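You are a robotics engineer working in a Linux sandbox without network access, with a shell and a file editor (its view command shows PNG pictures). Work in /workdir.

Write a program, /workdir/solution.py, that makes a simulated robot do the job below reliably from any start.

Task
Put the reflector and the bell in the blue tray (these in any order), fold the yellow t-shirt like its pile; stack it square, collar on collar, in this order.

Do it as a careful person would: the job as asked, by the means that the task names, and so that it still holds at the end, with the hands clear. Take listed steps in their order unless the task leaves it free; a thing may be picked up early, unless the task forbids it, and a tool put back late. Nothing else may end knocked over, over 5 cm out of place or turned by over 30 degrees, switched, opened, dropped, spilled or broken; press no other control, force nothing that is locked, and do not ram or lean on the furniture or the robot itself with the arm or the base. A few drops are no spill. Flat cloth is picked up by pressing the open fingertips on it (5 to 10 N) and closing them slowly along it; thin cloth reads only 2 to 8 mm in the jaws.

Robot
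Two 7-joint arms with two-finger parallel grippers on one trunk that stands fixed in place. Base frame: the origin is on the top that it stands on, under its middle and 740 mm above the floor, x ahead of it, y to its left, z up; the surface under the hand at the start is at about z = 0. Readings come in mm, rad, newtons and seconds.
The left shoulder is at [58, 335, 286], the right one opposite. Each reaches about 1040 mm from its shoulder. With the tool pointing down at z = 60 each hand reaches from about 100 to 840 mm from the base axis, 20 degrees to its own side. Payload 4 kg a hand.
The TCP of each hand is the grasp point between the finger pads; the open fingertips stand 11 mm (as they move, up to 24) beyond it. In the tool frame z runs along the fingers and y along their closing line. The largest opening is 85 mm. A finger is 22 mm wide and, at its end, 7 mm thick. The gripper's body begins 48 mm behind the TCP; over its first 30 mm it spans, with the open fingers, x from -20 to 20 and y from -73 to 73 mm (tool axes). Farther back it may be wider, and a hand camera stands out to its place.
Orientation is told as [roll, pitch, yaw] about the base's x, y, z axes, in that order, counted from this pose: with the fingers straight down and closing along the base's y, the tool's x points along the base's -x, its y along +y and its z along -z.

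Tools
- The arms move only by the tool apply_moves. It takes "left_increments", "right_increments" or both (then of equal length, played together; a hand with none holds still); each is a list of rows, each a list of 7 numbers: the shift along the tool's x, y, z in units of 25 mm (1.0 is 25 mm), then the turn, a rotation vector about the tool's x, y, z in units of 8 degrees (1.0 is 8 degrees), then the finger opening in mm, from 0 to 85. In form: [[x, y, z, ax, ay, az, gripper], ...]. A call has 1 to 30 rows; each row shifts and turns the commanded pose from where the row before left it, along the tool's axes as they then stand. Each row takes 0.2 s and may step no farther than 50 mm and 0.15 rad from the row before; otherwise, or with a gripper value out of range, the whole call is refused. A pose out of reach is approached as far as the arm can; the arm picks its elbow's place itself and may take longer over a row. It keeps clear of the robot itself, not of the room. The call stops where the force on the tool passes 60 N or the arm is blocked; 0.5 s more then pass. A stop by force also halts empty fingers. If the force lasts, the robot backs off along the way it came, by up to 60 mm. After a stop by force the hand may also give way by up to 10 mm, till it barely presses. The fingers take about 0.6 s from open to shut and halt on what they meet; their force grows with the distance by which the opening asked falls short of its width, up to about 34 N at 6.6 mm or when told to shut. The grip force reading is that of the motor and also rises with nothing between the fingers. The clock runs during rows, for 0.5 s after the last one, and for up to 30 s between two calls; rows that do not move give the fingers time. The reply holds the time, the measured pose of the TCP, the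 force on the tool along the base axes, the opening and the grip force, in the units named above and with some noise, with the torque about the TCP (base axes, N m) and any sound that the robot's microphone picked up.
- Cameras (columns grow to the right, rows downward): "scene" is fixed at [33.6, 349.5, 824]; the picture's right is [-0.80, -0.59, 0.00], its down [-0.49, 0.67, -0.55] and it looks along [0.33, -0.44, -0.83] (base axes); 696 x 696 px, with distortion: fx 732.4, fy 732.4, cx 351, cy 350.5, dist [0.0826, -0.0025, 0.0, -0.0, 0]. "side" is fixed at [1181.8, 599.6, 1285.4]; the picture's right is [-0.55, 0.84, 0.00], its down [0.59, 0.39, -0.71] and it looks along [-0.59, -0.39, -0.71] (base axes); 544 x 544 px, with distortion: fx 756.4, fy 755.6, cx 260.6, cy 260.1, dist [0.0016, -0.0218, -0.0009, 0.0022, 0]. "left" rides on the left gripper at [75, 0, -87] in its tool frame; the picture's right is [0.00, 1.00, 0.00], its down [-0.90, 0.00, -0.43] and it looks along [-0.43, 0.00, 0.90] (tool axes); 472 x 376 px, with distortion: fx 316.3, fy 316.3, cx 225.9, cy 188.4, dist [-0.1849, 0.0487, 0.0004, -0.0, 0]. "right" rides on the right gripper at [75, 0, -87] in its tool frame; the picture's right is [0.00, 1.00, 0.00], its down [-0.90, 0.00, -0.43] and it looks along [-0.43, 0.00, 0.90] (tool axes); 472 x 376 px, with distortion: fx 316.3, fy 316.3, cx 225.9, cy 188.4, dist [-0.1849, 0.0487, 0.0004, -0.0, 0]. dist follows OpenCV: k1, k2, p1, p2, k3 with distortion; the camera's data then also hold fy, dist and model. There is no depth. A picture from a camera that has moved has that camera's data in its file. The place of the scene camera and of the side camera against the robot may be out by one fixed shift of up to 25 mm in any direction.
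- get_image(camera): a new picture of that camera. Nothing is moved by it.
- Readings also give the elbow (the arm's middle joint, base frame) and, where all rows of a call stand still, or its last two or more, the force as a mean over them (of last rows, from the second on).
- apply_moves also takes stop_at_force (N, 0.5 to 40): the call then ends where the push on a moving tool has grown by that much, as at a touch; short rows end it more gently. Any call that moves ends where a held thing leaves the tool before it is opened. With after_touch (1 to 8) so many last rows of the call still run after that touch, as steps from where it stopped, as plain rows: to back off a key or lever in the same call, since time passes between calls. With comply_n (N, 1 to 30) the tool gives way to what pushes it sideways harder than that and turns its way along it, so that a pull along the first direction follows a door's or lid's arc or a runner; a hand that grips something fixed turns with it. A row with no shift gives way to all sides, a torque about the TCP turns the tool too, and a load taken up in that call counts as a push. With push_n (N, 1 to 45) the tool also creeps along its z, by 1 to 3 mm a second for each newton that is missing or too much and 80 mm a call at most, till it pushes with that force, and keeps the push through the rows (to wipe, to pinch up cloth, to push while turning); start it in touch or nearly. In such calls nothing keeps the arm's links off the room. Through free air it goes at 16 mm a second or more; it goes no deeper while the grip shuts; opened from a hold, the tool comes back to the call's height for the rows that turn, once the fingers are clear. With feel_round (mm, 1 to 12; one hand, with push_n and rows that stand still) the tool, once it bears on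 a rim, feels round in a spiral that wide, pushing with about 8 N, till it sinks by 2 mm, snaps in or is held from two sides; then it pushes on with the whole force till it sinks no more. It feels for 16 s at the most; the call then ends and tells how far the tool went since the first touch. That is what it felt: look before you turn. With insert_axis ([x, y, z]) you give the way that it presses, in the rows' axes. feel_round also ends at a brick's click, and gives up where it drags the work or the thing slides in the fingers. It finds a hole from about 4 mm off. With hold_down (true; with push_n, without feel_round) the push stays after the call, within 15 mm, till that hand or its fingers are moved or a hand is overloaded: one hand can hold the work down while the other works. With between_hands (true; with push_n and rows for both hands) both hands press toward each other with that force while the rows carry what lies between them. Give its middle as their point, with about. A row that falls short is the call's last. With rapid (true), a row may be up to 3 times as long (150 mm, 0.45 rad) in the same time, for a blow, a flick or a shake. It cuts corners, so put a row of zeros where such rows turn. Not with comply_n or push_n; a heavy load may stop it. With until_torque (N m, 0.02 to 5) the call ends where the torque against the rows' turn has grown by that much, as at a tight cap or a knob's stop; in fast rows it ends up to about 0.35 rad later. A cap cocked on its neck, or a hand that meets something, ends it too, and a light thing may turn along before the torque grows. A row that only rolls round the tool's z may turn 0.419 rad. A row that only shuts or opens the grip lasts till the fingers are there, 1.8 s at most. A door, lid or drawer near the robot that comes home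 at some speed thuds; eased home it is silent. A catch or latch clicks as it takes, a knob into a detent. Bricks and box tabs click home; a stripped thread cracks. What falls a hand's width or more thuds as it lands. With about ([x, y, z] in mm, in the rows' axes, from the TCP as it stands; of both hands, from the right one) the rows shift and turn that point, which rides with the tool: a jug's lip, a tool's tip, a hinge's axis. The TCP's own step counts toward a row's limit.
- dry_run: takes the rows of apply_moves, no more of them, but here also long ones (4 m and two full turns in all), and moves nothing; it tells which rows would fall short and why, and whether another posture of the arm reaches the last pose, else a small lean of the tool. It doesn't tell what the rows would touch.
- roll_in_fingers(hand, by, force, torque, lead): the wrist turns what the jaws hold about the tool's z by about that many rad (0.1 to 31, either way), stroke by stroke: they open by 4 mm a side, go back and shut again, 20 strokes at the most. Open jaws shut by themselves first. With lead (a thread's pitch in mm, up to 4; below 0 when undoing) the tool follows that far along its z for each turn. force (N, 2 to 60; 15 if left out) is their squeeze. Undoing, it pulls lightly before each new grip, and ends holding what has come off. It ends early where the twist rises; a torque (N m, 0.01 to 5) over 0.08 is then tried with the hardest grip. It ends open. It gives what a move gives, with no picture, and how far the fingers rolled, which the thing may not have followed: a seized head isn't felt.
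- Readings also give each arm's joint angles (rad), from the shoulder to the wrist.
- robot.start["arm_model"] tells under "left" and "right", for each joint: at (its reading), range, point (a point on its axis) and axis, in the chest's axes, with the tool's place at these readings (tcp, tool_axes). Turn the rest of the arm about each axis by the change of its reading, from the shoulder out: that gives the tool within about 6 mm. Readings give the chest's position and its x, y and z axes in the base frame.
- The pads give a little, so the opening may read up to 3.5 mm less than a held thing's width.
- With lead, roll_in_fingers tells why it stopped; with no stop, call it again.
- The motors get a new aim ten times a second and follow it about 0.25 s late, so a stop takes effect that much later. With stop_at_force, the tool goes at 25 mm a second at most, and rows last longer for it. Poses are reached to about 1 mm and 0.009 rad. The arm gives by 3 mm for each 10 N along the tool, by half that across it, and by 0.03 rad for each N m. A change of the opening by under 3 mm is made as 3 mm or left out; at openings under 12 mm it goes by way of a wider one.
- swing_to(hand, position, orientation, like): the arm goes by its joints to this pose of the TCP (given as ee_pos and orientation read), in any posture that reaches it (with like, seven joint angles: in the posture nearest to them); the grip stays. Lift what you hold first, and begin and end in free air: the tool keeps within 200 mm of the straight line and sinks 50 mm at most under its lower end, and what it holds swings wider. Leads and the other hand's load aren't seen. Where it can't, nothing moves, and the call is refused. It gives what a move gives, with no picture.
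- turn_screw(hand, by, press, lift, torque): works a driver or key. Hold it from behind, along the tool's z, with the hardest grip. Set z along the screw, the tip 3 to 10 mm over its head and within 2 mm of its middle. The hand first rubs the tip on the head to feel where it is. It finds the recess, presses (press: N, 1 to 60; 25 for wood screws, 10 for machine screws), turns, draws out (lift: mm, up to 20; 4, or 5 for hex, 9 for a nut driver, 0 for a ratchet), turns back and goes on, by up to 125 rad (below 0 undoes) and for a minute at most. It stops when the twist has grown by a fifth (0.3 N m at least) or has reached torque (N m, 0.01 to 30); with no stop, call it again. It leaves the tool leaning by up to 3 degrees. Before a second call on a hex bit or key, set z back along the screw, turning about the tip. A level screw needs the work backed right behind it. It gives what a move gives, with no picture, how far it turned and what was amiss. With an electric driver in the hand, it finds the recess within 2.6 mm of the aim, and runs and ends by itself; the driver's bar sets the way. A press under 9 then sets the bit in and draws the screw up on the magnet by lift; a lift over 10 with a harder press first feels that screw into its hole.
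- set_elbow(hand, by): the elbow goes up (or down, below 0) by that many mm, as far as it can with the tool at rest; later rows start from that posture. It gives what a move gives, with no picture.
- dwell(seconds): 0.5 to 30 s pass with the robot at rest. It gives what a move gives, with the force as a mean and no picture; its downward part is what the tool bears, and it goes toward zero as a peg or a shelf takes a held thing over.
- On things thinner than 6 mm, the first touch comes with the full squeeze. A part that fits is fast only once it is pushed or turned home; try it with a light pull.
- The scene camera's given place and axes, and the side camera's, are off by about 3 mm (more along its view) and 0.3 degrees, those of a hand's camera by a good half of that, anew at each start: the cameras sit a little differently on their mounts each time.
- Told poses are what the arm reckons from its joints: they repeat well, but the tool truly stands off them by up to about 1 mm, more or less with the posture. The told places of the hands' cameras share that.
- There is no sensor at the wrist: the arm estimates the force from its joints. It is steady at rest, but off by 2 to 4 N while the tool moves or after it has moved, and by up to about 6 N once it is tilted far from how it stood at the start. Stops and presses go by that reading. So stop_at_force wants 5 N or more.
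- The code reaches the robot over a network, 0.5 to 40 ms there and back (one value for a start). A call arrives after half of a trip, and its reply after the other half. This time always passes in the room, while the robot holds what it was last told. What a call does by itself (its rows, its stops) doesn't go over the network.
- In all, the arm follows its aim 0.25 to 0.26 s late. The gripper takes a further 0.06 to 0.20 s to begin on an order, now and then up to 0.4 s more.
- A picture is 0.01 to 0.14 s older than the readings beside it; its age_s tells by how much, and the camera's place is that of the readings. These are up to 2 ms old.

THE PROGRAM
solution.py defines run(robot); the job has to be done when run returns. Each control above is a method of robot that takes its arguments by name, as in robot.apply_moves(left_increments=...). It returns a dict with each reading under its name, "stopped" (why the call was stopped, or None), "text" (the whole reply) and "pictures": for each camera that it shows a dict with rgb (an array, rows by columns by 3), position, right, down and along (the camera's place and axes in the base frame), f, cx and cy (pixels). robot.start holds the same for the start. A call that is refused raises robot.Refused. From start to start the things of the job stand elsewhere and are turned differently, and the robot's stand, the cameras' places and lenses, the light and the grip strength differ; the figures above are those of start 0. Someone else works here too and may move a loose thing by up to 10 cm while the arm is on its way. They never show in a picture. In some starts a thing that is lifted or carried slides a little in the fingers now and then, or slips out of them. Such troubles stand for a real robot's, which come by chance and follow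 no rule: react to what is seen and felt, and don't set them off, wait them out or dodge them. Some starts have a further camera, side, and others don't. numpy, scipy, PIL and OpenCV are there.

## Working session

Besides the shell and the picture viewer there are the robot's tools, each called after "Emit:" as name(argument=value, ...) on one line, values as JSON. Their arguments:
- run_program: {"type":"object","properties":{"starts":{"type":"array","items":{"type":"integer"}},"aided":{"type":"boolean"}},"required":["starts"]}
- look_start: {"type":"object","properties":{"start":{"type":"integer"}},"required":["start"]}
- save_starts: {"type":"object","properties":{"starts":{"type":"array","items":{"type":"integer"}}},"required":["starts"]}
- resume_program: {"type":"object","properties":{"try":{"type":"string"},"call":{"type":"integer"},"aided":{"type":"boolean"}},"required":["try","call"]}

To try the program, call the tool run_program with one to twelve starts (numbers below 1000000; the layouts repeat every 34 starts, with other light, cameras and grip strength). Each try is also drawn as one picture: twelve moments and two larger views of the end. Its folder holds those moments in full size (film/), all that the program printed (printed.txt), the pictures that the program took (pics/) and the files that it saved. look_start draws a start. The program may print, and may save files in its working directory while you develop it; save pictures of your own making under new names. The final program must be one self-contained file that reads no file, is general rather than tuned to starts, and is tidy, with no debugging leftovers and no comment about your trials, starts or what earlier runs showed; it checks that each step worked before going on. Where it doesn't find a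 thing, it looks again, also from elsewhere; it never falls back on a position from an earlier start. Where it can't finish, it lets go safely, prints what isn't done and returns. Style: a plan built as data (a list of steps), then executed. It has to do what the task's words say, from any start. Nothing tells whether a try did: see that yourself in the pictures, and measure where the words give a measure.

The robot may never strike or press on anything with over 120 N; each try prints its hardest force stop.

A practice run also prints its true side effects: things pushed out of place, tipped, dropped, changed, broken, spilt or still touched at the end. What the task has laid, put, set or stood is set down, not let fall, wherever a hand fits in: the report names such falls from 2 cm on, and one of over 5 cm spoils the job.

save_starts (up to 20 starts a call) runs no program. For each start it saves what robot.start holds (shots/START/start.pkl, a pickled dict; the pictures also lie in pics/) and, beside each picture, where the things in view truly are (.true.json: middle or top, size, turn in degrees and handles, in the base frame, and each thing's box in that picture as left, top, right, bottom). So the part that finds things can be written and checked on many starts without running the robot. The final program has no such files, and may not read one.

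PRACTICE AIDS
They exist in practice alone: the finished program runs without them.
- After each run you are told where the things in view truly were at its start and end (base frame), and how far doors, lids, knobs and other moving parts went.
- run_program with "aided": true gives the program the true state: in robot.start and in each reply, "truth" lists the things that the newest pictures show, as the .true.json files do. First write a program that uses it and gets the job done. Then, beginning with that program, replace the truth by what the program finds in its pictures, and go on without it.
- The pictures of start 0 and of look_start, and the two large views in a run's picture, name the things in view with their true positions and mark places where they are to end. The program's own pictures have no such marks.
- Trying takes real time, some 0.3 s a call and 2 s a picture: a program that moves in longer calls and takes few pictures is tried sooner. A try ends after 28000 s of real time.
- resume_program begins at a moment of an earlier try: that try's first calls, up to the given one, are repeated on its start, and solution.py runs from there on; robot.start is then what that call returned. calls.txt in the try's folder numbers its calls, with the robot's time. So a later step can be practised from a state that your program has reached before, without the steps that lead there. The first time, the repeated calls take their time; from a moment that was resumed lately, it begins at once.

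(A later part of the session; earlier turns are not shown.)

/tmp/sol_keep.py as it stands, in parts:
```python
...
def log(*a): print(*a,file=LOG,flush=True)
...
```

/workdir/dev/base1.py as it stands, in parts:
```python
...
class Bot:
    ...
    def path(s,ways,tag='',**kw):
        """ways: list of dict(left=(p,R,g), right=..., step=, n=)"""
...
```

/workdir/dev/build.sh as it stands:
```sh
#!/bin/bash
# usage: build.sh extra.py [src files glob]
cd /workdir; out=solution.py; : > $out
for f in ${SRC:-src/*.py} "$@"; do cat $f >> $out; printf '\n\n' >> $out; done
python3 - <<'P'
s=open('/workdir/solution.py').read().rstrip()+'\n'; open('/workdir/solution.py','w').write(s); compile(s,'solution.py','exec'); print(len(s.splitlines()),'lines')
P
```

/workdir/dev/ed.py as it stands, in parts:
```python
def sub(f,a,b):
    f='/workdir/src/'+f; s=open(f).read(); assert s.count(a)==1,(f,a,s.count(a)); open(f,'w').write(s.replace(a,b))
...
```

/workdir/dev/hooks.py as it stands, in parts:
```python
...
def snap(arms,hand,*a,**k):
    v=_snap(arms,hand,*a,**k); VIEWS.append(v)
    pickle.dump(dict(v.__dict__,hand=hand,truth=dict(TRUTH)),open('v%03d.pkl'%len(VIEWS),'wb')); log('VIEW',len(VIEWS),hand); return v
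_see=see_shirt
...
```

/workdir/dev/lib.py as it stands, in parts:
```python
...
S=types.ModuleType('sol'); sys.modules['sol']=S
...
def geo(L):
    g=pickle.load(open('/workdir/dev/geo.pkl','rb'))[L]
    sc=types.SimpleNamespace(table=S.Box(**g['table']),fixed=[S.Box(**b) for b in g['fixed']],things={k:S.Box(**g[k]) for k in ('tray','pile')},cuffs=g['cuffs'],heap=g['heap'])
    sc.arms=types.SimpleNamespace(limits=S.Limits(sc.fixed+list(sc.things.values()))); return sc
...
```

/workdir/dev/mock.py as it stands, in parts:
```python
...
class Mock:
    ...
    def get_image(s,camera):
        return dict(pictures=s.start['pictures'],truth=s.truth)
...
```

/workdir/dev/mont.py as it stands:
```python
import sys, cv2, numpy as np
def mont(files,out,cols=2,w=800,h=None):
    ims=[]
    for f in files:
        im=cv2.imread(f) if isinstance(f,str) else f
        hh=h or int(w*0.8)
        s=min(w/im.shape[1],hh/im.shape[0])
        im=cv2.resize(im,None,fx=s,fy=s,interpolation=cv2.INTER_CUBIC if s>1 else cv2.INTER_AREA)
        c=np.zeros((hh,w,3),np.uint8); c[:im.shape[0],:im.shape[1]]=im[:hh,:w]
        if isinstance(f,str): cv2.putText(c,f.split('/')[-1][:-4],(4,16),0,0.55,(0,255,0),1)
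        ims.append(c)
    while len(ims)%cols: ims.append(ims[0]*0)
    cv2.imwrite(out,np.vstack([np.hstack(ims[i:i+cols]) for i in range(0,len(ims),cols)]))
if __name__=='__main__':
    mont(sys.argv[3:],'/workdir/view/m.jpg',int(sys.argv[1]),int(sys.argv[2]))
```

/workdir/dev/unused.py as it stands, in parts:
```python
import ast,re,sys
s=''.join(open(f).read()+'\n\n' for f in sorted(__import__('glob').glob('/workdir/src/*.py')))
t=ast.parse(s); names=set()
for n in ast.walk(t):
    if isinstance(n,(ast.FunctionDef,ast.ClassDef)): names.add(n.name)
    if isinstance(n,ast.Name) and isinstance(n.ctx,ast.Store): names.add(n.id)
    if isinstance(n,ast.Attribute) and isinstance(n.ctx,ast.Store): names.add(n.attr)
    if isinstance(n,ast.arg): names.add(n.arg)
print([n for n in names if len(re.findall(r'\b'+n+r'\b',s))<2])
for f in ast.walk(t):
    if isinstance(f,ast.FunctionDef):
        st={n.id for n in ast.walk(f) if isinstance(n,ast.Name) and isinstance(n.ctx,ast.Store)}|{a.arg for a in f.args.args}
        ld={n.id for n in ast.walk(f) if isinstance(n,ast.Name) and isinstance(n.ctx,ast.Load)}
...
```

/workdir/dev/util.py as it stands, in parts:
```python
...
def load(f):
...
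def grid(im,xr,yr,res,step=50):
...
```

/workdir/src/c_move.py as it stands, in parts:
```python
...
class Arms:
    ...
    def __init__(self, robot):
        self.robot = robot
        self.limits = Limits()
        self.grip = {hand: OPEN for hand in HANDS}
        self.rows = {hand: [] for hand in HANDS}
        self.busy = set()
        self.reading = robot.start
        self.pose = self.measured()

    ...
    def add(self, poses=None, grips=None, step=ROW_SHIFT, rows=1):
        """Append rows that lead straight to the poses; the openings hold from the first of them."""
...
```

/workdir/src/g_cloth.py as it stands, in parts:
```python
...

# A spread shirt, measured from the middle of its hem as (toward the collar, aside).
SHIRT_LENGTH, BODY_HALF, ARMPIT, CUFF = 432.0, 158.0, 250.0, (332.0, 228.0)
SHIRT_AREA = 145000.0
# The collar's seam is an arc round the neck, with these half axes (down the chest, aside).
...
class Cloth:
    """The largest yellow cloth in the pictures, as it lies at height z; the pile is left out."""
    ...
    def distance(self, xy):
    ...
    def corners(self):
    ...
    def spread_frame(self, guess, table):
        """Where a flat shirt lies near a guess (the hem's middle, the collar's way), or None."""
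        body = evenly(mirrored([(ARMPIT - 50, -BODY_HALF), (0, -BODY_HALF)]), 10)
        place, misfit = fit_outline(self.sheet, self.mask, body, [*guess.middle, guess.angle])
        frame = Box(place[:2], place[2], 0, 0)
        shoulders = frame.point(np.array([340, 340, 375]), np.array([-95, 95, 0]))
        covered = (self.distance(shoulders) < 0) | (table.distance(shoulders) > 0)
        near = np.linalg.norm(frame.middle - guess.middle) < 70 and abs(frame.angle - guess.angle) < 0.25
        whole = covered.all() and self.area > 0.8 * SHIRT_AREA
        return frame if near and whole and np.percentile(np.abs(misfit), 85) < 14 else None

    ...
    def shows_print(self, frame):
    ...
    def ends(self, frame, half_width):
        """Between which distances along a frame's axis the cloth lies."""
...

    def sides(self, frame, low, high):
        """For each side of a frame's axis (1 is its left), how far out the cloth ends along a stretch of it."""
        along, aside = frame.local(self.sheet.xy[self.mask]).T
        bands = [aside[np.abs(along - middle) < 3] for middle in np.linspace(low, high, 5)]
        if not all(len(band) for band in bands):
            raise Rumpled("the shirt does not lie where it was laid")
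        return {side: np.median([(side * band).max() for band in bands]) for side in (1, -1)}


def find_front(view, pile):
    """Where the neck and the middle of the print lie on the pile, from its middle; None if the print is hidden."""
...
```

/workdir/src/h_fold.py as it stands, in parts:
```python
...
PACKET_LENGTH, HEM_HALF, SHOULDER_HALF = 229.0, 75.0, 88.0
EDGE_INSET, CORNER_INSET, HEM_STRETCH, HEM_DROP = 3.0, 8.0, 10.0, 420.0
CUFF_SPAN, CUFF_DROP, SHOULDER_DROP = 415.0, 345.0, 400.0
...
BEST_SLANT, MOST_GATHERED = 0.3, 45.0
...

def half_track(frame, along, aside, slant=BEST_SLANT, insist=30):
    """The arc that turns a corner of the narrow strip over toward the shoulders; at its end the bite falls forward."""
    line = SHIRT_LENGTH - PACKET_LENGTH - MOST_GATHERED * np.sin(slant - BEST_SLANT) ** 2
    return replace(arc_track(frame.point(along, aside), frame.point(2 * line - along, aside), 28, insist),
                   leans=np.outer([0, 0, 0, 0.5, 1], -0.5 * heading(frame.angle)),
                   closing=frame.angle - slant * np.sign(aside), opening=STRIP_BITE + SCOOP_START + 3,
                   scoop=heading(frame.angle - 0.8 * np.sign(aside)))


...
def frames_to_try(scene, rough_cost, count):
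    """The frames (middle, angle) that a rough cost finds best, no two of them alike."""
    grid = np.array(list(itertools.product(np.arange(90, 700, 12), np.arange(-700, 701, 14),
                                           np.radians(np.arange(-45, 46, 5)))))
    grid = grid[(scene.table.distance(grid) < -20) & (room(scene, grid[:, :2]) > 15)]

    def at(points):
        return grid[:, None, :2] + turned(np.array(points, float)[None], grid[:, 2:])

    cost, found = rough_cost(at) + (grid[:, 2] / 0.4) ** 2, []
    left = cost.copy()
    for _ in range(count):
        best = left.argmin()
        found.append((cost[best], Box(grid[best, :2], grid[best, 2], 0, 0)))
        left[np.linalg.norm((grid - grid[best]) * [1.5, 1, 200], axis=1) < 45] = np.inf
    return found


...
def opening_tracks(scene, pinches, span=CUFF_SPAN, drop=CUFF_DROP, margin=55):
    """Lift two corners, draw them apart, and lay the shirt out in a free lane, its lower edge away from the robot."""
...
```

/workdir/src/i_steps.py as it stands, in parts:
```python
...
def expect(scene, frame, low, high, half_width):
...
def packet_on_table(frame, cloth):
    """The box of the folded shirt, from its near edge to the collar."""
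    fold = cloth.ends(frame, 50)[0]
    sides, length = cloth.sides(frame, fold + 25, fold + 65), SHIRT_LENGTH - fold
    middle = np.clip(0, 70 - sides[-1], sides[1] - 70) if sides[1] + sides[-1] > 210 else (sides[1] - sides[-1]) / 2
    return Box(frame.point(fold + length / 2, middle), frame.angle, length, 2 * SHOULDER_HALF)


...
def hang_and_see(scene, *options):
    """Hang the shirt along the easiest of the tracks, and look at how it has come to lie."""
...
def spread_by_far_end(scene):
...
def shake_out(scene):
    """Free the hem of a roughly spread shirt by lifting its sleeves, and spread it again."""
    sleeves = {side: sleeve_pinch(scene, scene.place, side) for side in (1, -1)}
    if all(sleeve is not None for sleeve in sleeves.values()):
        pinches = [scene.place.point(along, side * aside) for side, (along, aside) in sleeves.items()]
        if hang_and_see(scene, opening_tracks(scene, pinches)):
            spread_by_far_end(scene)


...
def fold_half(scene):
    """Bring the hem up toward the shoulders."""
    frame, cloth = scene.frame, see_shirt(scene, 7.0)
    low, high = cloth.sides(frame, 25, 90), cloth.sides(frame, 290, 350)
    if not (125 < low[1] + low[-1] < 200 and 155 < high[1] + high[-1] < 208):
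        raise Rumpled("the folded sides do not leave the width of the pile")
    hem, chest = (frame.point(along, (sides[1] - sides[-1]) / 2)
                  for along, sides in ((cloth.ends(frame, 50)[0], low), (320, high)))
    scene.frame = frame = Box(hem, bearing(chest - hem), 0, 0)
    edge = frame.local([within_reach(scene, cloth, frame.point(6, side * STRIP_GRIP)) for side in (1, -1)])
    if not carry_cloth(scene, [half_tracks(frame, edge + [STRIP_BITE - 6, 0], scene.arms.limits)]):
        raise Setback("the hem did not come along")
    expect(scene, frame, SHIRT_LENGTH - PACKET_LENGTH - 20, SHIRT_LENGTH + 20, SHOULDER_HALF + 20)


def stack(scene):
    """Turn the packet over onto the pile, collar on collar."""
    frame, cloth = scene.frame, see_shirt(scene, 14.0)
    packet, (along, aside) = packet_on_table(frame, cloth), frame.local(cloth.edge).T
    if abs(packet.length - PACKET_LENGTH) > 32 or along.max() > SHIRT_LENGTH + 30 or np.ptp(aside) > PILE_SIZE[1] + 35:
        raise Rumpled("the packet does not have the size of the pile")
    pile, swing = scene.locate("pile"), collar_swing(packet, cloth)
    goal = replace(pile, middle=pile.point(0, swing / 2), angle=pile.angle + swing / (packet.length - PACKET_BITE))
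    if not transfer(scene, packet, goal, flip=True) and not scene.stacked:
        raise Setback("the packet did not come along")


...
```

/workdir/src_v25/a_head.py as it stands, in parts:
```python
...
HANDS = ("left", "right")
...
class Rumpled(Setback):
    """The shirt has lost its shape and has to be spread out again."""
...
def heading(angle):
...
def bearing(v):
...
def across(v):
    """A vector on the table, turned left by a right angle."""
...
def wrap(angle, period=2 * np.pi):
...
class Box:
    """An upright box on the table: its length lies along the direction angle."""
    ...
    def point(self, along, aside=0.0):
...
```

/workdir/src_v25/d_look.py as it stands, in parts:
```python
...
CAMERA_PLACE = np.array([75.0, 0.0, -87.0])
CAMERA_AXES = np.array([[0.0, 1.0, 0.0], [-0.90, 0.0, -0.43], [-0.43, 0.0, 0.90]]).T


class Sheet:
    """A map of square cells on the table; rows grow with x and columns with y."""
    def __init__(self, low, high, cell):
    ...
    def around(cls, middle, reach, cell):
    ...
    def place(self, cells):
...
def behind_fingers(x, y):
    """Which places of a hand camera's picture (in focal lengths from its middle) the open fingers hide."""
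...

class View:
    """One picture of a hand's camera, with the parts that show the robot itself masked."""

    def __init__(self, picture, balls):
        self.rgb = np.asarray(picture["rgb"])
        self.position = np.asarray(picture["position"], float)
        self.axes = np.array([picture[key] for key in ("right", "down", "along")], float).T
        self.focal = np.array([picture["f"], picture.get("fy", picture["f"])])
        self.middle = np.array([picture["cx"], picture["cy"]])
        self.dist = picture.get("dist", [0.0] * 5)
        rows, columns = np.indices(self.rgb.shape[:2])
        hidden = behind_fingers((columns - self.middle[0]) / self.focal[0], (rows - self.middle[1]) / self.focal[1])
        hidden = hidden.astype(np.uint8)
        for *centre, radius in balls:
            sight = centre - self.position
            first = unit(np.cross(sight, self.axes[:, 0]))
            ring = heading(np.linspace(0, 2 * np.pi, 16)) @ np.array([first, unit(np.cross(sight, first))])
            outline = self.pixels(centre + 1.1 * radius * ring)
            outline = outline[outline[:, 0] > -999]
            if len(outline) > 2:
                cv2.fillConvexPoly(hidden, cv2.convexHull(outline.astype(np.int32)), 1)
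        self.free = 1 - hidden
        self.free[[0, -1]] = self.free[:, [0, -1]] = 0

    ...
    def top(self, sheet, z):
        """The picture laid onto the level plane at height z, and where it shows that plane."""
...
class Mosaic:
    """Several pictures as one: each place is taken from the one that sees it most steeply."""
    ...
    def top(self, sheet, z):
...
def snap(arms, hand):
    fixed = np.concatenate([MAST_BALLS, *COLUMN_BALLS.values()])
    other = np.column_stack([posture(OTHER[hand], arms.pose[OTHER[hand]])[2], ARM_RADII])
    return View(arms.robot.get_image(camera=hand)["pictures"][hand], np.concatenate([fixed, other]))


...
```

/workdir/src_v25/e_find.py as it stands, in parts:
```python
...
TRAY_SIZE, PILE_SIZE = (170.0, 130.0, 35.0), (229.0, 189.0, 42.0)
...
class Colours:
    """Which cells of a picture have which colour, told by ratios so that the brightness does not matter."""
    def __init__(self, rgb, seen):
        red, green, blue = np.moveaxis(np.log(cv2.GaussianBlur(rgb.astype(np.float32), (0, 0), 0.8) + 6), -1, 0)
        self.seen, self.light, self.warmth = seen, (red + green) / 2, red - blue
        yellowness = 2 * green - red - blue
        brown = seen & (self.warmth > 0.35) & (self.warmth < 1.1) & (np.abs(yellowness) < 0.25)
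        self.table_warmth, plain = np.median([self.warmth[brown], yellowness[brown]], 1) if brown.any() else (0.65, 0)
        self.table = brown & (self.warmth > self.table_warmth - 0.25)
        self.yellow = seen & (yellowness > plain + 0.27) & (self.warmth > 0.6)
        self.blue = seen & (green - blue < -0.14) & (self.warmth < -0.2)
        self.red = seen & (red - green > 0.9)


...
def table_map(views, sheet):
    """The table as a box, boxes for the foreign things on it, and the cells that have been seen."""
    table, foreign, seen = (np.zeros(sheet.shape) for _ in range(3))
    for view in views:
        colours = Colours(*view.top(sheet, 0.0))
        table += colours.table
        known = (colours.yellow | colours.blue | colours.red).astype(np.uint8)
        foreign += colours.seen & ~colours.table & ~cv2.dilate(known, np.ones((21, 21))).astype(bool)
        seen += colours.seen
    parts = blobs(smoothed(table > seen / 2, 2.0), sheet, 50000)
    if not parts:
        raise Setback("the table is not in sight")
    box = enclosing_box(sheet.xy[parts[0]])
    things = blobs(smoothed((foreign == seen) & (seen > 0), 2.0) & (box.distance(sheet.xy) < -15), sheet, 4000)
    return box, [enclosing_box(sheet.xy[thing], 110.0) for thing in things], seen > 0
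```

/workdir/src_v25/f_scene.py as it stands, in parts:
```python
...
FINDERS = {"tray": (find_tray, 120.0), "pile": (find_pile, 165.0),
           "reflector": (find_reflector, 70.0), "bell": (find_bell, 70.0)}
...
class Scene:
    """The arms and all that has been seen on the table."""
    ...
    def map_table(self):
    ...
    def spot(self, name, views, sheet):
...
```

View /workdir/view/m.jpg

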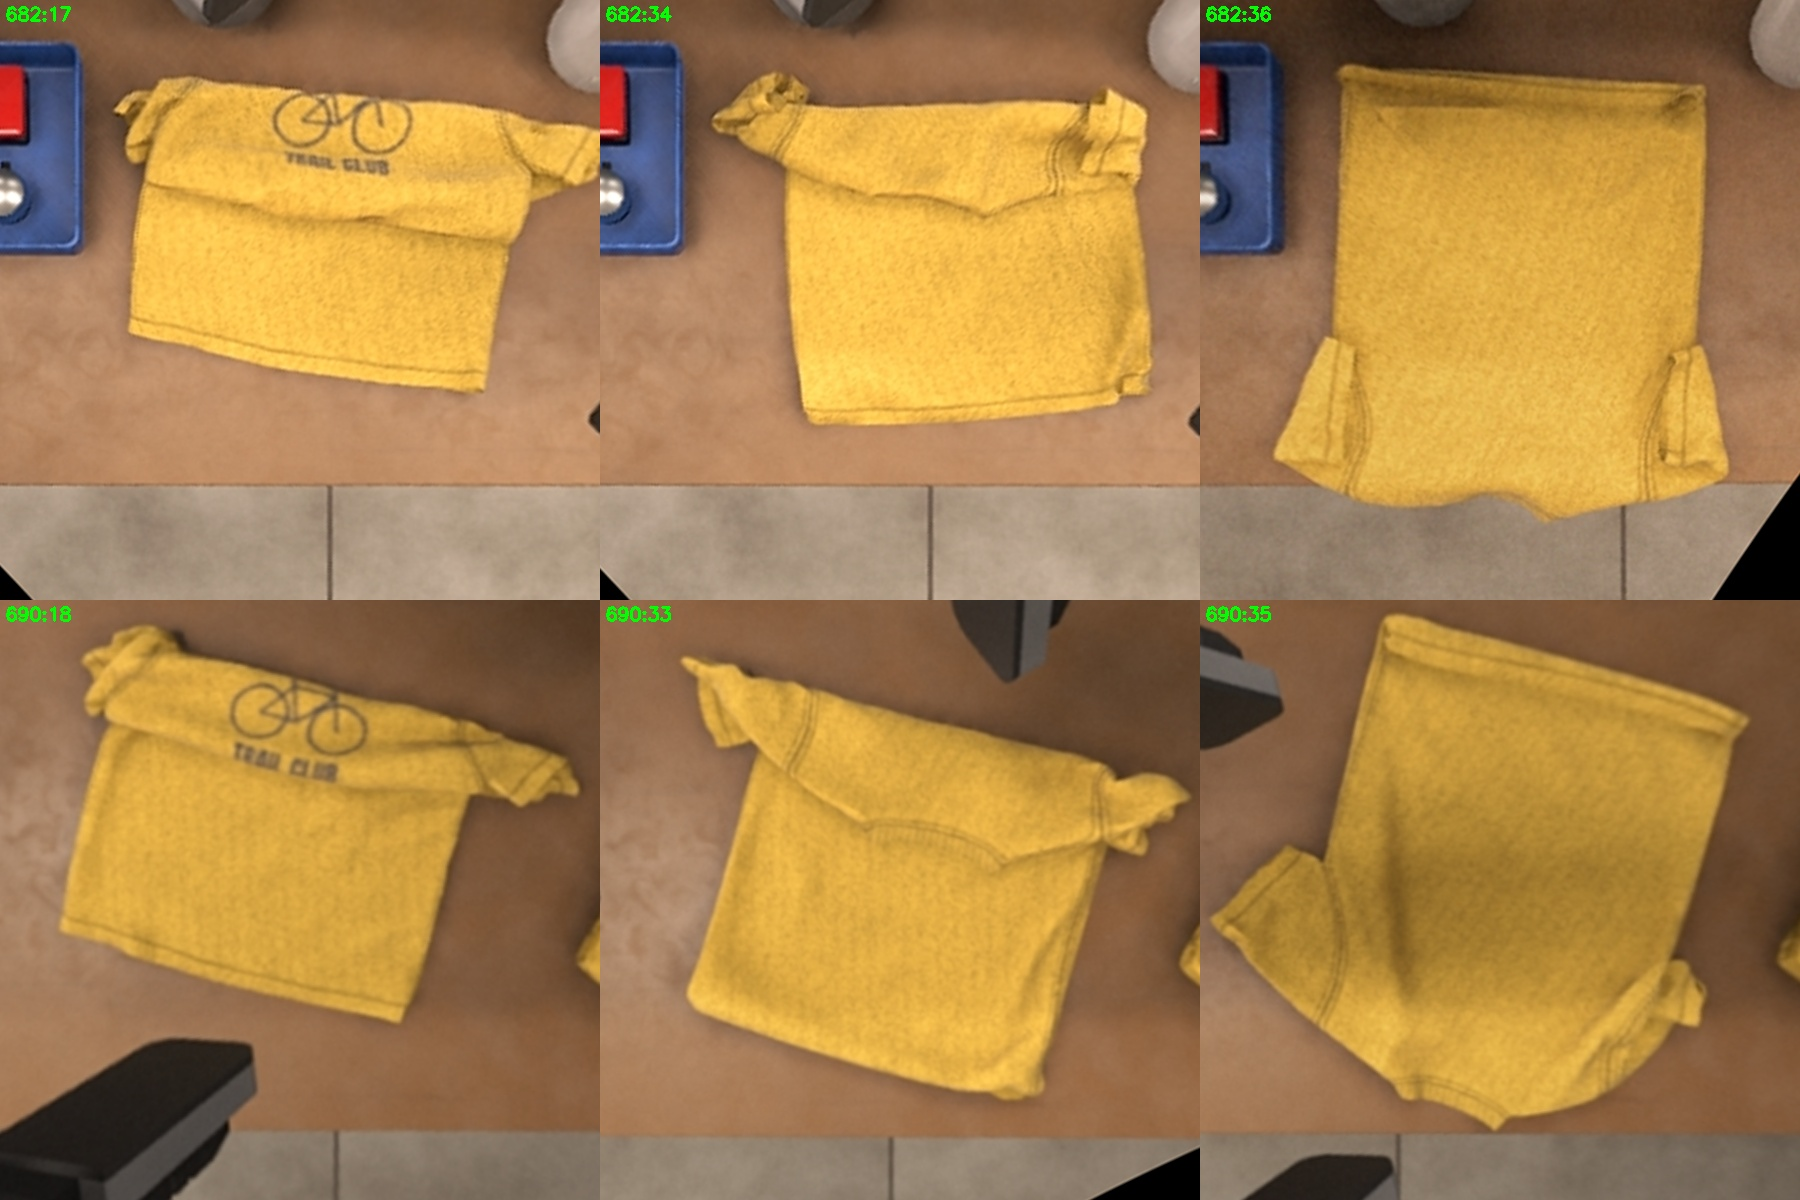

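```bash
cd /workdir/dev; cp -r ../src ../src_v26; cat > cast2.py <<'EOF'
from lib import *
import glob,os
R=[]; sh=S.Sheet((-250,-1150),(1050,1150),9.); seen=set()
def ld(f):
    v=S.View.__new__(S.View); v.__dict__.update(pickle.load(open(f,'rb'))); return v
for d in [d for d in sorted(glob.glob('/workdir/runs/*_start*')) if os.path.exists(d+'/v005.pkl')]:
    s=int(d.split('start')[-1])
    if s in seen: continue
    g=geo(s%34); seen.add(s)
    for k in range(1,6):
        v=ld(d+'/v%03d.pkl'%k)
        if not hasattr(v,'free') or v.rgb.shape[0]!=376: continue
        rows,cols=np.indices(v.rgb.shape[:2]); x=(cols-v.middle[0])/v.focal[0]; y=(rows-v.middle[1])/v.focal[1]
        F=[]
        for m in ((y>0.42)&(np.abs(x)>0.46)&(np.abs(x)<0.6),(y>0.42)&(np.abs(x)>0.5)&(np.abs(x)<0.62),(y>0.45)&(np.abs(x)>0.52)&(np.abs(x)<0.66),(y>0.45)&(x>0.5)&(x<0.66),(y>0.45)&(-x>0.52)&(-x<0.66)):
            P=v.rgb[m].astype(float); F.append(np.log(P.mean(0))); b=P.sum(1); F.append(np.log(P[b<=np.percentile(b,80)].mean(0)))
        im,se=v.top(sh,0.); L=np.log(im.astype(np.float32)+6)
        t=se&(g.table.distance(sh.xy)<-30)&(S.Colours(im,se).yellow==0); fl=se&(g.table.distance(sh.xy)>30)&(sh.xy[...,0]>520)
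        tt=np.median(L[t],0) if t.sum()>1000 else np.full(3,np.nan); ff=np.median(L[fl],0) if fl.sum()>300 else np.full(3,np.nan)
        R.append([tt,ff]+F)
R=np.array(R); w=R[...,0]-R[...,2]; ye=2*R[...,1]-R[...,0]-R[...,2]
P=lambda a: np.nanpercentile(a,[0,1,10,50,90,99,100]).round(2)
for k in range(2,R.shape[1]): print(k,'fw',np.median(w[:,k]).round(3),np.median(ye[:,k]).round(3),'table',P(w[:,0]-w[:,k]),'floor',P(w[:,1]-w[:,k]),'ye',P(ye[:,0]-ye[:,k]))
EOF
OMP_NUM_THREADS=1 python3 cast2.py
```

```text
2 fw 0.12 -0.009 table [0.25 0.31 0.41 0.48 0.56 0.63 0.67] floor [-0.05 -0.01  0.03  0.08  0.16  0.21  0.28] ye [-0.08 -0.06 -0.02  0.02  0.06  0.09  0.11]
3 fw 0.118 -0.01 table [0.29 0.32 0.42 0.48 0.56 0.63 0.66] floor [-0.04  0.    0.04  0.09  0.16  0.23  0.27] ye [-0.07 -0.06 -0.02  0.02  0.06  0.1   0.13]
4 fw 0.115 -0.01 table [0.3  0.33 0.43 0.48 0.56 0.64 0.65] floor [-0.04  0.01  0.05  0.1   0.16  0.24  0.28] ye [-0.08 -0.06 -0.02  0.02  0.06  0.09  0.13]
5 fw 0.118 -0.009 table [0.3  0.33 0.42 0.48 0.56 0.64 0.65] floor [-0.05  0.    0.04  0.09  0.16  0.24  0.28] ye [-0.07 -0.06 -0.02  0.02  0.06  0.09  0.13]
6 fw 0.116 -0.008 table [0.31 0.33 0.43 0.48 0.56 0.63 0.65] floor [-0.04  0.01  0.05  0.1   0.16  0.23  0.28] ye [-0.08 -0.06 -0.02  0.02  0.06  0.09  0.13]
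7 fw 0.117 -0.009 table [0.3  0.33 0.42 0.48 0.56 0.63 0.65] floor [-0.05  0.01  0.05  0.09  0.15  0.23  0.28] ye [-0.08 -0.06 -0.02  0.02  0.06  0.09  0.13]
8 fw 0.113 -0.012 table [0.31 0.33 0.43 0.49 0.56 0.63 0.66] floor [-0.06  0.01  0.05  0.1   0.16  0.24  0.29] ye [-0.08 -0.05 -0.02  0.03  0.07  0.1   0.13]
9 fw 0.117 -0.012 table [0.3  0.33 0.42 0.48 0.56 0.63 0.66] floor [-0.06  0.01  0.05  0.09  0.16  0.23  0.29] ye [-0.07 -0.05 -0.02  0.03  0.07  0.1   0.13]
10 fw 0.115 -0.005 table [0.3  0.33 0.42 0.48 0.55 0.63 0.64] floor [-0.07  0.    0.05  0.09  0.15  0.22  0.28] ye [-0.08 -0.06 -0.03  0.02  0.06  0.09  0.13]
11 fw 0.116 -0.005 table [0.3  0.33 0.42 0.48 0.55 0.63 0.64] floor [-0.05  0.    0.05  0.09  0.15  0.22  0.28] ye [-0.08 -0.06 -0.03  0.02  0.06  0.09  0.13]
```

```bash
cd /workdir/dev; grep -n "table_warmth\|colours.table\|View(" ../src/*.py; cat > e_tmp.py <<'EOF'
from ed import *
sub('e_find.py','''        brown = seen & (self.warmth > 0.35) & (self.warmth < 1.1) & (np.abs(yellowness) < 0.25)
        self.table_warmth, plain = np.median([self.warmth[brown], yellowness[brown]], 1) if brown.any() else (0.65, 0)
        self.table = brown & (self.warmth > self.table_warmth - 0.25)
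''','''        self.brown = seen & (self.warmth > 0.25) & (self.warmth < 1.1) & (np.abs(yellowness) < 0.25)
        plain = np.median(yellowness[self.brown]) if self.brown.any() else 0.0
''')
sub('e_find.py','''    """The table as a box, boxes for the foreign things on it, and the cells that have been seen."""
    table, foreign, seen = (np.zeros(sheet.shape) for _ in range(3))
    for view in views:
        colours = Colours(*view.top(sheet, 0.0))
        table += colours.table
        known = (colours.yellow | colours.blue | colours.red).astype(np.uint8)
        foreign += colours.seen & ~colours.table & ~cv2.dilate(known, np.ones((21, 21))).astype(bool)
        seen += colours.seen
''','''    """The table as a box, boxes for the foreign things on it, and the cells that have been seen.

    Each camera has its own colour cast, so the table's colour is taken from how it shows round the robot's feet.
    """
    table, foreign, seen = (np.zeros(sheet.shape) for _ in range(3))
    underfoot = (np.abs(sheet.xy - [160, 0]) < [260, 420]).all(-1)
    for hand in HANDS:
        pictures = [Colours(*view.top(sheet, 0.0)) for view in views if view.hand == hand]
        usual = np.median(np.concatenate([colours.warmth[colours.brown & underfoot] for colours in pictures]))
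        for colours in pictures:
            bare = colours.brown & (colours.warmth > usual - 0.23)
            known = (colours.yellow | colours.blue | colours.red).astype(np.uint8)
            table += bare
            foreign += colours.seen & ~bare & ~cv2.dilate(known, np.ones((21, 21))).astype(bool)
            seen += colours.seen
''')
sub('d_look.py','''    def __init__(self, picture, balls):
        self.rgb = np.asarray(picture["rgb"])
''','''    def __init__(self, hand, picture, balls):
        self.hand, self.rgb = hand, np.asarray(picture["rgb"])
''')
sub('d_look.py','View(arms.robot.get_image','View(hand, arms.robot.get_image')
EOF
python3 e_tmp.py; rm e_tmp.py; sed -i 's/dict(v.__dict__,hand=hand,truth/dict(v.__dict__,truth/' hooks.py
cat > tb2.py <<'EOF'
from lib import *
import glob,os
sh=S.Sheet((-250,-1150),(1050,1150),3.5); seen=set(); D={}
def ld(f):
    v=S.View.__new__(S.View); v.__dict__.update(pickle.load(open(f,'rb'))); return v
for d in [d for d in sorted(glob.glob('/workdir/runs/*_start*')) if os.path.exists(d+'/v005.pkl')][::-1]:
    s=int(d.split('start')[-1])
    if s in seen: continue
    V=[ld(d+'/v%03d.pkl'%k) for k in range(1,6)]
    if not all(hasattr(v,'free') and v.position[2]>400 for v in V) or [v.hand[0] for v in V]!=list('lrlrl'): continue
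    seen.add(s); t,f,_=S.table_map(V,sh); a=S.wrap(t.angle-np.pi/2,np.pi); u=S.heading(a); c=t.corners()
    D.setdefault(s%34,[]).append(f"{s}: {np.degrees(a):.0f}d {(c@u).max():.0f} {(c@S.across(u)).min():.0f} {(c@S.across(u)).max():.0f} "+','.join('(%d %d)'%tuple(b.middle) for b in f if b.middle[0]>0))
for L in sorted(D): print(L,' | '.join(D[L]))
print(len(seen))
EOF
OMP_NUM_THREADS=1 python3 tb2.py
```

```text
../src/d_look.py:123:    return View(arms.robot.get_image(camera=hand)["pictures"][hand], np.concatenate([fixed, other]))
../src/e_find.py:17:        self.table_warmth, plain = np.median([self.warmth[brown], yellowness[brown]], 1) if brown.any() else (0.65, 0)
../src/e_find.py:18:        self.table = brown & (self.warmth > self.table_warmth - 0.25)
../src/e_find.py:149:        table += colours.table
../src/e_find.py:151:        foreign += colours.seen & ~colours.table & ~cv2.dilate(known, np.ones((21, 21))).astype(bool)
0 680: 0d 548 -502 996  | 646: 0d 548 -510 999  | 340: 0d 552 -510 999  | 272: 0d 548 -506 1002  | 204: 0d 548 -506 999  | 170: -0d 548 -510 1001  | 136: 0d 551 -510 1002  | 68: 0d 555 -510 999  | 0: 0d 552 -506 1006 
1 681: 0d 600 -698 803  | 647: 0d 603 -705 800  | 477: 0d 597 -698 803  | 239: 0d 604 -702 803  | 171: 0d 604 -702 806  | 137: 0d 600 -698 803  | 35: 0d 600 -698 799 
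2 682: 0d 454 -555 950  | 614: 0d 454 -555 950  | 546: 0d 454 -552 946  | 376: 0d 454 -555 946  | 308: 0d 450 -552 950  | 240: 0d 457 -552 950  | 172: 0d 450 -552 946  | 138: 0d 454 -555 950  | 70: 0d 454 -552 957  | 2: 0d 450 -551 953 
3 683: 0d 503 -954 551  | 649: 0d 503 -950 554  | 513: 0d 499 -950 551  | 71: -0d 504 -951 560  | 3: 0d 503 -950 558 
4 684: 0d 502 -555 953  | 616: 0d 502 -555 950  | 548: 0d 502 -555 950  | 480: 0d 503 -555 950  | 4: 0d 505 -558 948 
5 685: 0d 548 -555 946  | 617: 0d 548 -555 950  | 413: 0d 548 -555 950  | 39: 0d 551 -556 950 
6 686: 0d 503 -1045 456  | 652: 0d 503 -1045 460  | 312: 0d 503 -1048 460  | 244: 0d 499 -1048 456  | 176: 0d 500 -1053 460  | 142: 0d 503 -1042 456  | 74: 0d 503 -1048 460  | 6: -0d 502 -1054 457 
7 687: 0d 604 -555 950  | 585: -0d 600 -552 957  | 449: 0d 600 -551 953  | 279: 0d 597 -551 946  | 75: 0d 599 -558 946  | 7: 0d 600 -555 954 (17 882)
8 688: -0d 555 -604 908  | 620: 0d 548 -600 898  | 382: 0d 548 -604 904  | 280: 0d 548 -600 901  | 212: 0d 548 -604 897  | 42: 0d 551 -605 901 
9 689: 0d 548 -600 904  | 587: -0d 549 -600 901  | 519: 0d 548 -600 898  | 43: 0d 551 -600 901 
10 690: 0d 600 -555 950  | 656: 0d 600 -552 954  | 418: 0d 600 -552 950  | 44: 0d 597 -548 953 
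11 691: 45d 357 -1191 302  | 555: 45d 355 -1186 300  | 487: 45d 359 -1183 302  | 317: 45d 359 -1183 302  | 215: 44d 362 -1180 307  | 79: 45d 356 -1181 297  | 45: 45d 356 -1186 302  | 11: 44d 361 -1194 305 
12 658: 0d 503 -1042 460  | 12: -0d 504 -1045 457 
13 625: 0d 506 -468 1052  | 591: 0d 503 -454 1048  | 353: 0d 503 -468 1044  | 285: 0d 503 -457 1048  | 217: 0d 502 -460 1048  | 183: 0d 503 -464 1048  | 149: 0d 503 -457 1048  | 81: 0d 503 -457 1048  | 47: 0d 503 -457 1044 
14 660: 0d 604 -702 800  | 524: 0d 600 -698 803  | 48: 0d 597 -695 803 
15 627: 0d 503 -555 950  | 559: 0d 502 -548 953  | 525: 0d 499 -551 950  | 457: 0d 503 -555 950  | 49: 0d 503 -555 950 
16 662: 0d 600 -552 954  | 118: 0d 597 -555 950  | 50: 0d 600 -552 950 
17 629: 0d 551 -509 992  | 323: 0d 548 -506 996  | 85: 0d 548 -510 999  | 17: 0d 552 -506 1002 
18 18: 0d 550 -506 995 
19 665: -0d 552 -555 953  | 461: 0d 548 -552 950  | 257: 0d 552 -555 950  | 53: 0d 552 -555 950 
20 632: 0d 453 -506 999  | 564: 0d 450 -502 1002  | 496: 0d 453 -503 995  | 326: 0d 450 -502 1002  | 258: 0d 454 -506 999  | 190: 0d 454 -506 1002  | 156: 1d 455 -506 995  | 88: 0d 450 -503 992  | 20: 1d 457 -510 1002 
21 667: 0d 502 -555 946  | 531: 0d 503 -555 957  | 55: 0d 503 -555 950 
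22 668: 0d 502 -509 998  | 362: 0d 501 -509 995  | 328: 0d 502 -506 999  | 226: 0d 503 -506 999  | 56: 0d 502 -506 994 
23 57: 0d 600 -555 957 
24 636: 0d 503 -555 946  | 602: 0d 503 -552 954  | 500: 0d 502 -551 950  | 92: 0d 503 -552 950  | 58: 0d 503 -555 954 
25 671: 0d 600 -558 950  | 25: 0d 600 -551 953 (16 885)
26 638: 0d 450 -506 1002  | 604: 0d 454 -506 999  | 536: 0d 457 -510 1006  | 434: 0d 457 -506 999  | 298: 0d 457 -506 992  | 230: 0d 451 -506 999  | 60: 0d 451 -506 999 
27 61: -0d 552 -604 905 
28 402: 0d 499 -950 554  | 62: -0d 504 -947 560 
29 607: 0d 552 -509 1002  | 63: 0d 551 -510 999 
30 64: 0d 548 -649 852 
31 65: 0d 552 -506 1002 
32 644: 0d 502 -852 652  | 576: 0d 506 -852 652  | 508: 0d 502 -852 652  | 304: 0d 502 -852 649  | 270: 0d 502 -849 652  | 66: 0d 503 -854 652 
33 645: 0d 503 -653 855  | 101: 0d 502 -653 855  | 67: 0d 499 -649 852 
155
```

```bash
cd /workdir/dev; cat > e_tmp.py <<'EOF'
from ed import *
sub('h_fold.py','''def half_track(frame, along, aside, slant=BEST_SLANT, insist=30):
    """The arc that turns a corner of the narrow strip over toward the shoulders; at its end the bite falls forward."""
    line = SHIRT_LENGTH - PACKET_LENGTH - MOST_GATHERED''','''def half_track(frame, along, aside, slant=BEST_SLANT, insist=30):
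    """The arc that turns a corner of the narrow strip over toward the shoulders; at its end the bite falls forward."""
    line = frame.length - PACKET_LENGTH + 5 - MOST_GATHERED''')
sub('h_fold.py','Box(grid[best, :2], grid[best, 2], 0, 0)','Box(grid[best, :2], grid[best, 2], SHIRT_LENGTH, 0)')
sub('g_cloth.py','frame = Box(place[:2], place[2], 0, 0)','frame = Box(place[:2], place[2], SHIRT_LENGTH, 0)')
sub('g_cloth.py','''# A spread shirt, measured from the middle of its hem as (toward the collar, aside).
''','''# A spread shirt, measured from the middle of its hem as (toward the collar, aside).
# Its frame is a box with that origin and that direction, whose length reaches to the neck.
''')
sub('g_cloth.py','''    def sides(self, frame, low, high):''','''    def neck(self, frame, table):
        """How far along a frame the neck lies; a collar that hangs over the table's edge is taken to be in its place."""
        far = self.ends(frame, 70)[1]
        if table.distance(frame.point(far)) > 8:
            return SHIRT_LENGTH + 1
        return min(far - 5, SHIRT_LENGTH + 8)

    def sides(self, frame, low, high):''')
sub('i_steps.py','''    scene.frame = frame = Box(hem, bearing(chest - hem), 0, 0)
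''','''    scene.frame = frame = Box(hem, bearing(chest - hem), 0, 0)
    frame.length = cloth.neck(frame, scene.table)
    if frame.length < SHIRT_LENGTH - 50:
        raise Rumpled("the shirt is bunched up along its length")
''')
sub('i_steps.py','expect(scene, frame, SHIRT_LENGTH - PACKET_LENGTH - 20, SHIRT_LENGTH + 20, SHOULDER_HALF + 20)','expect(scene, frame, frame.length - PACKET_LENGTH - 20, frame.length + 20, SHOULDER_HALF + 20)')
sub('i_steps.py','fold + 65), SHIRT_LENGTH - fold','fold + 65), frame.length - fold')
sub('i_steps.py','''    if abs(packet.length - PACKET_LENGTH) > 32 or along.max() > SHIRT_LENGTH + 30 or np.ptp(aside) > PILE_SIZE[1] + 35:
''','''    if not -35 < packet.length - PACKET_LENGTH < 26 or along.max() > frame.length + 30 or np.ptp(aside) > 224:
''')
sub('i_steps.py','''        if hang_and_see(scene, opening_tracks(scene, pinches)):
            spread_by_far_end(scene)
''','''        drop = np.clip(max(along for along, _ in sleeves.values()) + 25, CUFF_DROP + 25, HEM_DROP)
        if hang_and_see(scene, opening_tracks(scene, pinches, drop=drop)):
            spread_by_far_end(scene)
''')
EOF
python3 e_tmp.py; rm e_tmp.py
cat > stress.py <<'EOF'
from lib import *
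import glob,os,copy,random
def ld(f):
    v=S.View.__new__(S.View); v.__dict__.update(pickle.load(open(f,'rb'))); return v
def tint(v,w,ye,gain):
    rows,cols=np.indices(v.rgb.shape[:2]); x=(cols-v.middle[0])/v.focal[0]; y=(rows-v.middle[1])/v.focal[1]
    return x,y
def cast(V):
    f=[]
    for v in V:
        x,y=tint(v,0,0,0); f.append(np.log(v.rgb[(y>0.42)&(np.abs(x)>0.5)&(np.abs(x)<0.62)].mean(0)))
    f=np.median(f,0); return f[0]-f[2],2*f[1]-f[0]-f[2]
def recol(v,c,w,ye,gain):
    dw,dy=w-c[v.hand][0],ye-c[v.hand][1]; u=copy.copy(v); u.rgb=np.clip(v.rgb*np.exp([dw/2-dy/4,dy/4,-dw/2-dy/4])*gain,0,255).astype(np.uint8); return u
random.seed(int(sys.argv[1])); dirs=random.sample(sorted(glob.glob('/workdir/runs/02[456]_start*')),7); bad={}
for d in dirs:
    s=int(d.split('start')[-1]); 
    if s==686: continue
    V=[ld(f) for f in sorted(glob.glob(d+'/v*.pkl'))]; st=pickle.load(open(sorted(glob.glob(d+'/state*.pkl'))[0],'rb'))
    c={h:cast([v for v in V if v.hand==h]) for h in S.HANDS}; th={k:S.Box(**b) for k,b in st['things'].items()}; pl=S.Box(**st['place'])
    sees=sorted({int(l.split()[1])-1 for l in open(d+'/log.txt') if l.startswith('SEE')}); ins=[int(l.split()[1])-1 for l in open(d+'/log.txt') if l.startswith('INSPECT')]
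    def run(f):
        R={}; sc=S.Scene.__new__(S.Scene); sc.sheet=S.Sheet((-250,-1150),(1050,1150),3.5); sc.views=[f(v) for v in V[:5]]; sc.map_table()
        R['table']=sc.table.corners().max(0)/3; R['fixed']=np.array([20.*sum(b.middle[0]>30 for b in sc.fixed[:-1])])
        for n in S.FINDERS:
            b=sc.spot(n,[S.Mosaic(sc.views)]+sc.views,sc.sheet); R['o'+n]=None if b is None else b.middle/4
        k=sees[0]
        for n,j in (('pile',5),('tray',6),('reflector',k-5),('bell',k-1),('tray',k-2),('reflector',7),('bell',k-4)):
            v=V[j]; dd=v.axes[:,2]; mid=th[n].middle if j not in (7,k-4) else (v.position-dd*v.position[2]/dd[2])[:2]
            b=sc.spot(n,[f(v)],S.Sheet.around(mid,S.FINDERS[n][1]+130,1.5)); R[n+str(j-k if j>7 else j)]=None if b is None else b.middle
        for i,k in enumerate(sees[1:6]):
            try: cl=S.Cloth([f(V[k])],pl.point(215),5.,th['pile']); R['area%d'%i]=np.array([cl.area/600,20*cl.shows_print(pl)])
            except S.Setback: R['area%d'%i]=None
        fr=S.find_front(f(V[ins[-1]]),th['pile']); R['front']=None if fr is None else fr[0]/1.5
        return R
    base=run(lambda v:v)
    for w,ye,g in ((-.12,0,1),(.36,0,1),(.12,.12,1),(.12,-.14,1),(-.05,-.1,1.15),(.3,-.1,1.15),(.3,.1,.75),(-.05,.1,.75)):
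        R=run(lambda v:recol(v,c,w,ye,g)); out=[k for k in base if base[k] is not None and (R[k] is None or np.abs(R[k]-base[k]).max()>5)]
        if out: print(s,(w,ye,g),[(k,None if R[k] is None else np.round(R[k]-base[k]).tolist()) for k in out],flush=True)
EOF
export OMP_NUM_THREADS=1; (timeout 500 python3 stress.py 1 > /tmp/s1.txt 2>&1 &  timeout 500 python3 stress.py 2 > /tmp/s2.txt 2>&1; wait); cat /tmp/s1.txt /tmp/s2.txt
```

```text
636 (0.36, 0, 1) [('bell-4', None)]
636 (0.12, 0.12, 1) [('area3', [0.0, 20.0])]
625 (-0.12, 0, 1) [('fixed', [20.0])]
625 (0.3, -0.1, 1.15) [('area4', [-0.0, -20.0])]
632 (-0.12, 0, 1) [('opile', None), ('oreflector', None), ('front', [-13.0, 19.0])]
632 (0.36, 0, 1) [('front', [-5.0, 9.0])]
632 (-0.05, -0.1, 1.15) [('opile', None), ('front', [-4.0, 10.0])]
632 (0.3, -0.1, 1.15) [('fixed', [20.0]), ('opile', None), ('front', [-34.0, 10.0])]
632 (-0.05, 0.1, 0.75) [('opile', None), ('oreflector', None)]
680 (-0.12, 0, 1) [('area1', [-6.0, 0.0])]
680 (0.3, -0.1, 1.15) [('front', [6.0, -11.0])]
649 (-0.12, 0, 1) [('fixed', [40.0]), ('obell', None), ('bell-4', None)]
620 (-0.12, 0, 1) [('fixed', [20.0])]
690 (0.36, 0, 1) [('obell', [-42.0, 35.0]), ('bell-1', [-96.0, -35.0])]
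690 (0.3, -0.1, 1.15) [('obell', [-42.0, 35.0]), ('bell-1', [-95.0, -36.0])]
690 (0.3, 0.1, 0.75) [('obell', [-42.0, 35.0]), ('bell-1', [-96.0, -35.0])]
671 (0.36, 0, 1) [('obell', None)]
644 (-0.12, 0, 1) [('fixed', [40.0]), ('obell', None), ('bell-4', None), ('area0', [-6.0, 0.0])]
644 (0.36, 0, 1) [('bell-1', [-92.0, -36.0])]
644 (0.3, -0.1, 1.15) [('bell-1', [-92.0, -36.0])]
644 (0.3, 0.1, 0.75) [('bell-1', [-92.0, -36.0])]
688 (0.36, 0, 1) [('obell', None)]
```

```bash
cd /workdir/dev; cat > e_tmp.py <<'EOF'
from ed import *
sub('d_look.py','''class View:
''','''def picture_plane(picture):
    """Where each pixel lies, in focal lengths from the picture's middle."""
    rows, columns = np.indices(np.shape(picture["rgb"])[:2])
    return (columns - picture["cx"]) / picture["f"], (rows - picture["cy"]) / picture["f"]


def colour_gains(picture):
    """The gains that take most of a hand camera's colour cast out, told from the grey bases of the open fingers."""
    x, y = picture_plane(picture)
    grey = np.asarray(picture["rgb"])[(y > 0.42) & (np.abs(x) > 0.5) & (np.abs(x) < 0.62)].mean(0) + 1
    return (FINGER_TINT * grey[1] / grey) ** 0.8


class View:
''')
sub('d_look.py','''[-0.43, 0.0, 0.90]]).T
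''','''[-0.43, 0.0, 0.90]]).T
FINGER_TINT = np.array([1.065, 1.0, 0.945])     # the fingers' grey in ordinary light
''')
sub('d_look.py','''    def __init__(self, hand, picture, balls):
        self.hand, self.rgb = hand, np.asarray(picture["rgb"])
''','''    def __init__(self, hand, picture, gains, balls):
        self.hand = hand
        self.rgb = np.clip(np.rint(picture["rgb"] * gains), 0, 255).astype(np.uint8)
''')
sub('d_look.py','''        rows, columns = np.indices(self.rgb.shape[:2])
        hidden = behind_fingers((columns - self.middle[0]) / self.focal[0], (rows - self.middle[1]) / self.focal[1])
        hidden = hidden.astype(np.uint8)
''','''        hidden = behind_fingers(*picture_plane(picture)).astype(np.uint8)
''')
sub('d_look.py','''    return View(hand, arms.robot.get_image(camera=hand)["pictures"][hand], np.concatenate([fixed, other]))
''','''    picture = arms.robot.get_image(camera=hand)["pictures"][hand]
    gains = arms.camera_gains.setdefault(hand, colour_gains(picture))
    return View(hand, picture, gains, np.concatenate([fixed, other]))
''')
sub('c_move.py','''        self.busy = set()
        self.reading''','''        self.busy = set()
        self.camera_gains = {}
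        self.reading''')
EOF
python3 e_tmp.py; rm e_tmp.py
cat >> lib.py <<'EOF'
def gains_of(v): return S.colour_gains(dict(rgb=v.rgb,cx=v.middle[0],cy=v.middle[1],f=v.focal[0]))
def balanced(v,g):
    import copy
    u=copy.copy(v); u.rgb=np.clip(np.rint(v.rgb*g),0,255).astype(np.uint8); return u
EOF
sed -i 's/    def run(f):/    def run(f0):\n        G={v.hand:gains_of(f0(v)) for v in V[:2]}; f=lambda v: balanced(f0(v),G[v.hand])/' stress.py
cat > tb3.py <<'EOF'
from lib import *
import glob,os
sh=S.Sheet((-250,-1150),(1050,1150),3.5); seen=set(); n=0
def ld(f):
    v=S.View.__new__(S.View); v.__dict__.update(pickle.load(open(f,'rb'))); return v
for d in [d for d in sorted(glob.glob('/workdir/runs/*_start*')) if os.path.exists(d+'/v005.pkl')][::-1]:
    s=int(d.split('start')[-1])
    if s in seen or s%2!=int(sys.argv[1]): continue
    V=[ld(d+'/v%03d.pkl'%k) for k in range(1,6)]
    if not all(hasattr(v,'free') and v.position[2]>400 for v in V) or [v.hand[0] for v in V]!=list('lrlrl'): continue
    seen.add(s); G={v.hand:gains_of(v) for v in V[:2]}; R=[]
    for W in (V,[balanced(v,G[v.hand]) for v in V]):
        sc=S.Scene.__new__(S.Scene); sc.sheet=sh; sc.views=W; sc.map_table(); r={'table':np.r_[sc.table.middle,sc.table.length,sc.table.width],'fixed':np.array([20.*sum(b.middle[0]>30 for b in sc.fixed[:-1])])}
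        for n in S.FINDERS:
            b=sc.spot(n,[S.Mosaic(W)]+W,sh); r[n]=None if b is None else b.middle
        R.append(r)
    out=[(k,R[0][k],R[1][k]) for k in R[0] if R[0][k] is None or R[1][k] is None or np.abs(R[0][k]-R[1][k]).max()>15]
    if out: print(s,s%34,out,flush=True)
print(len(seen))
EOF
export OMP_NUM_THREADS=1; (timeout 500 python3 stress.py 1 > /tmp/s1.txt 2>&1 &  timeout 500 python3 stress.py 2 > /tmp/s2.txt 2>&1; wait); cat /tmp/s1.txt /tmp/s2.txt; (timeout 400 python3 tb3.py 0 > /tmp/s1.txt 2>&1 &  timeout 400 python3 tb3.py 1 > /tmp/s2.txt 2>&1; wait); cat /tmp/s1.txt /tmp/s2.txt
```

```text
625 (0.3, -0.1, 1.15) [('area4', [0.0, -20.0])]
632 (0.36, 0, 1) [('front', [-6.0, 9.0])]
632 (-0.05, -0.1, 1.15) [('front', [-5.0, 10.0])]
632 (0.3, -0.1, 1.15) [('fixed', [20.0]), ('opile', None), ('oreflector', None), ('front', [-16.0, 16.0])]
680 (0.3, -0.1, 1.15) [('front', [6.0, -11.0])]
681 (-0.12, 0, 1) [('area3', [0.0, 20.0])]
681 (0.12, 0.12, 1) [('area3', [0.0, 20.0])]
681 (0.3, 0.1, 0.75) [('area3', [-0.0, 20.0])]
681 (-0.05, 0.1, 0.75) [('area3', [0.0, 20.0])]
564 20 [('reflector', None, None)]
20 20 [('tray', None, None)]
2 2 [('tray', None, None)]
86
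691 11 [('bell', None, None)]
555 11 [('bell', None, None)]
487 11 [('bell', None, None)]
317 11 [('bell', None, None)]
215 11 [('bell', None, None)]
79 11 [('bell', None, None)]
45 11 [('bell', None, None)]
11 11 [('pile', None, None)]
69
```

```bash
cd /workdir; awk 'length>120{print FILENAME":"FNR": "length}' src/*.py; python3 dev/unused.py; grep -n "pictures\|get_image" dev/mock.py; dev/build.sh dev/hooks.py dev/x9.py; cd dev; OMP_NUM_THREADS=1 REC=1 python3 replay.py 022 480 2>&1 | tail -22
```

```text
src/g_cloth.py:134: 121
['run']
33:    def get_image(s,camera):
34:        return dict(pictures=s.start['pictures'],truth=s.truth)
1997 lines
[3.0, 3.0] 
see 105772.0 13
[3.0, 3.0] 
see 146740.0 15
[3.0, 3.0] 
see 110372.0 21
[3.0, 3.0] 
see 73928.0 27
[3.0, 3.0] 
see 36056.0 28
[3.0, 3.0] | neck,chest,juts [25.0, 1.0] [26.0, 6.0] [25.0, -4.0, 6.0, 14.0] top 110.0 | neck,chest,juts [25.0, 1.0] [26.0, 6.0] [25.0, -4.0, 6.0, 14.0] top 110.0 | neck,chest,juts [25.0, 1.0] [26.0, 6.0] [25.0, -4.0, 6.0, 14.0] top 110.0 the shirt does not lie square on the pile
time 187.49999999999994 35.751019392
[3.0, 3.0] 
see 36056.0 41
[3.0, 3.0] 
see 111552.0 43
[3.0, 3.0] 
see 146740.0 44
[3.0, 3.0] 
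see 146740.0 46
[3.0, 3.0] 
see 146740.0 48
```

```bash
cd /workdir/dev; cat > e_tmp.py <<'EOF'
from ed import *
sub('g_cloth.py','''"""How far along a frame the neck lies; a collar that hangs over the table's edge is taken to be in its place."""''','''"""How far along a frame the neck lies; one that hangs over the table's edge is taken to be in its place."""''')
EOF
python3 e_tmp.py; rm e_tmp.py; cd ..; dev/build.sh dev/hooks.py dev/x9.py
```

```text
1997 lines
```

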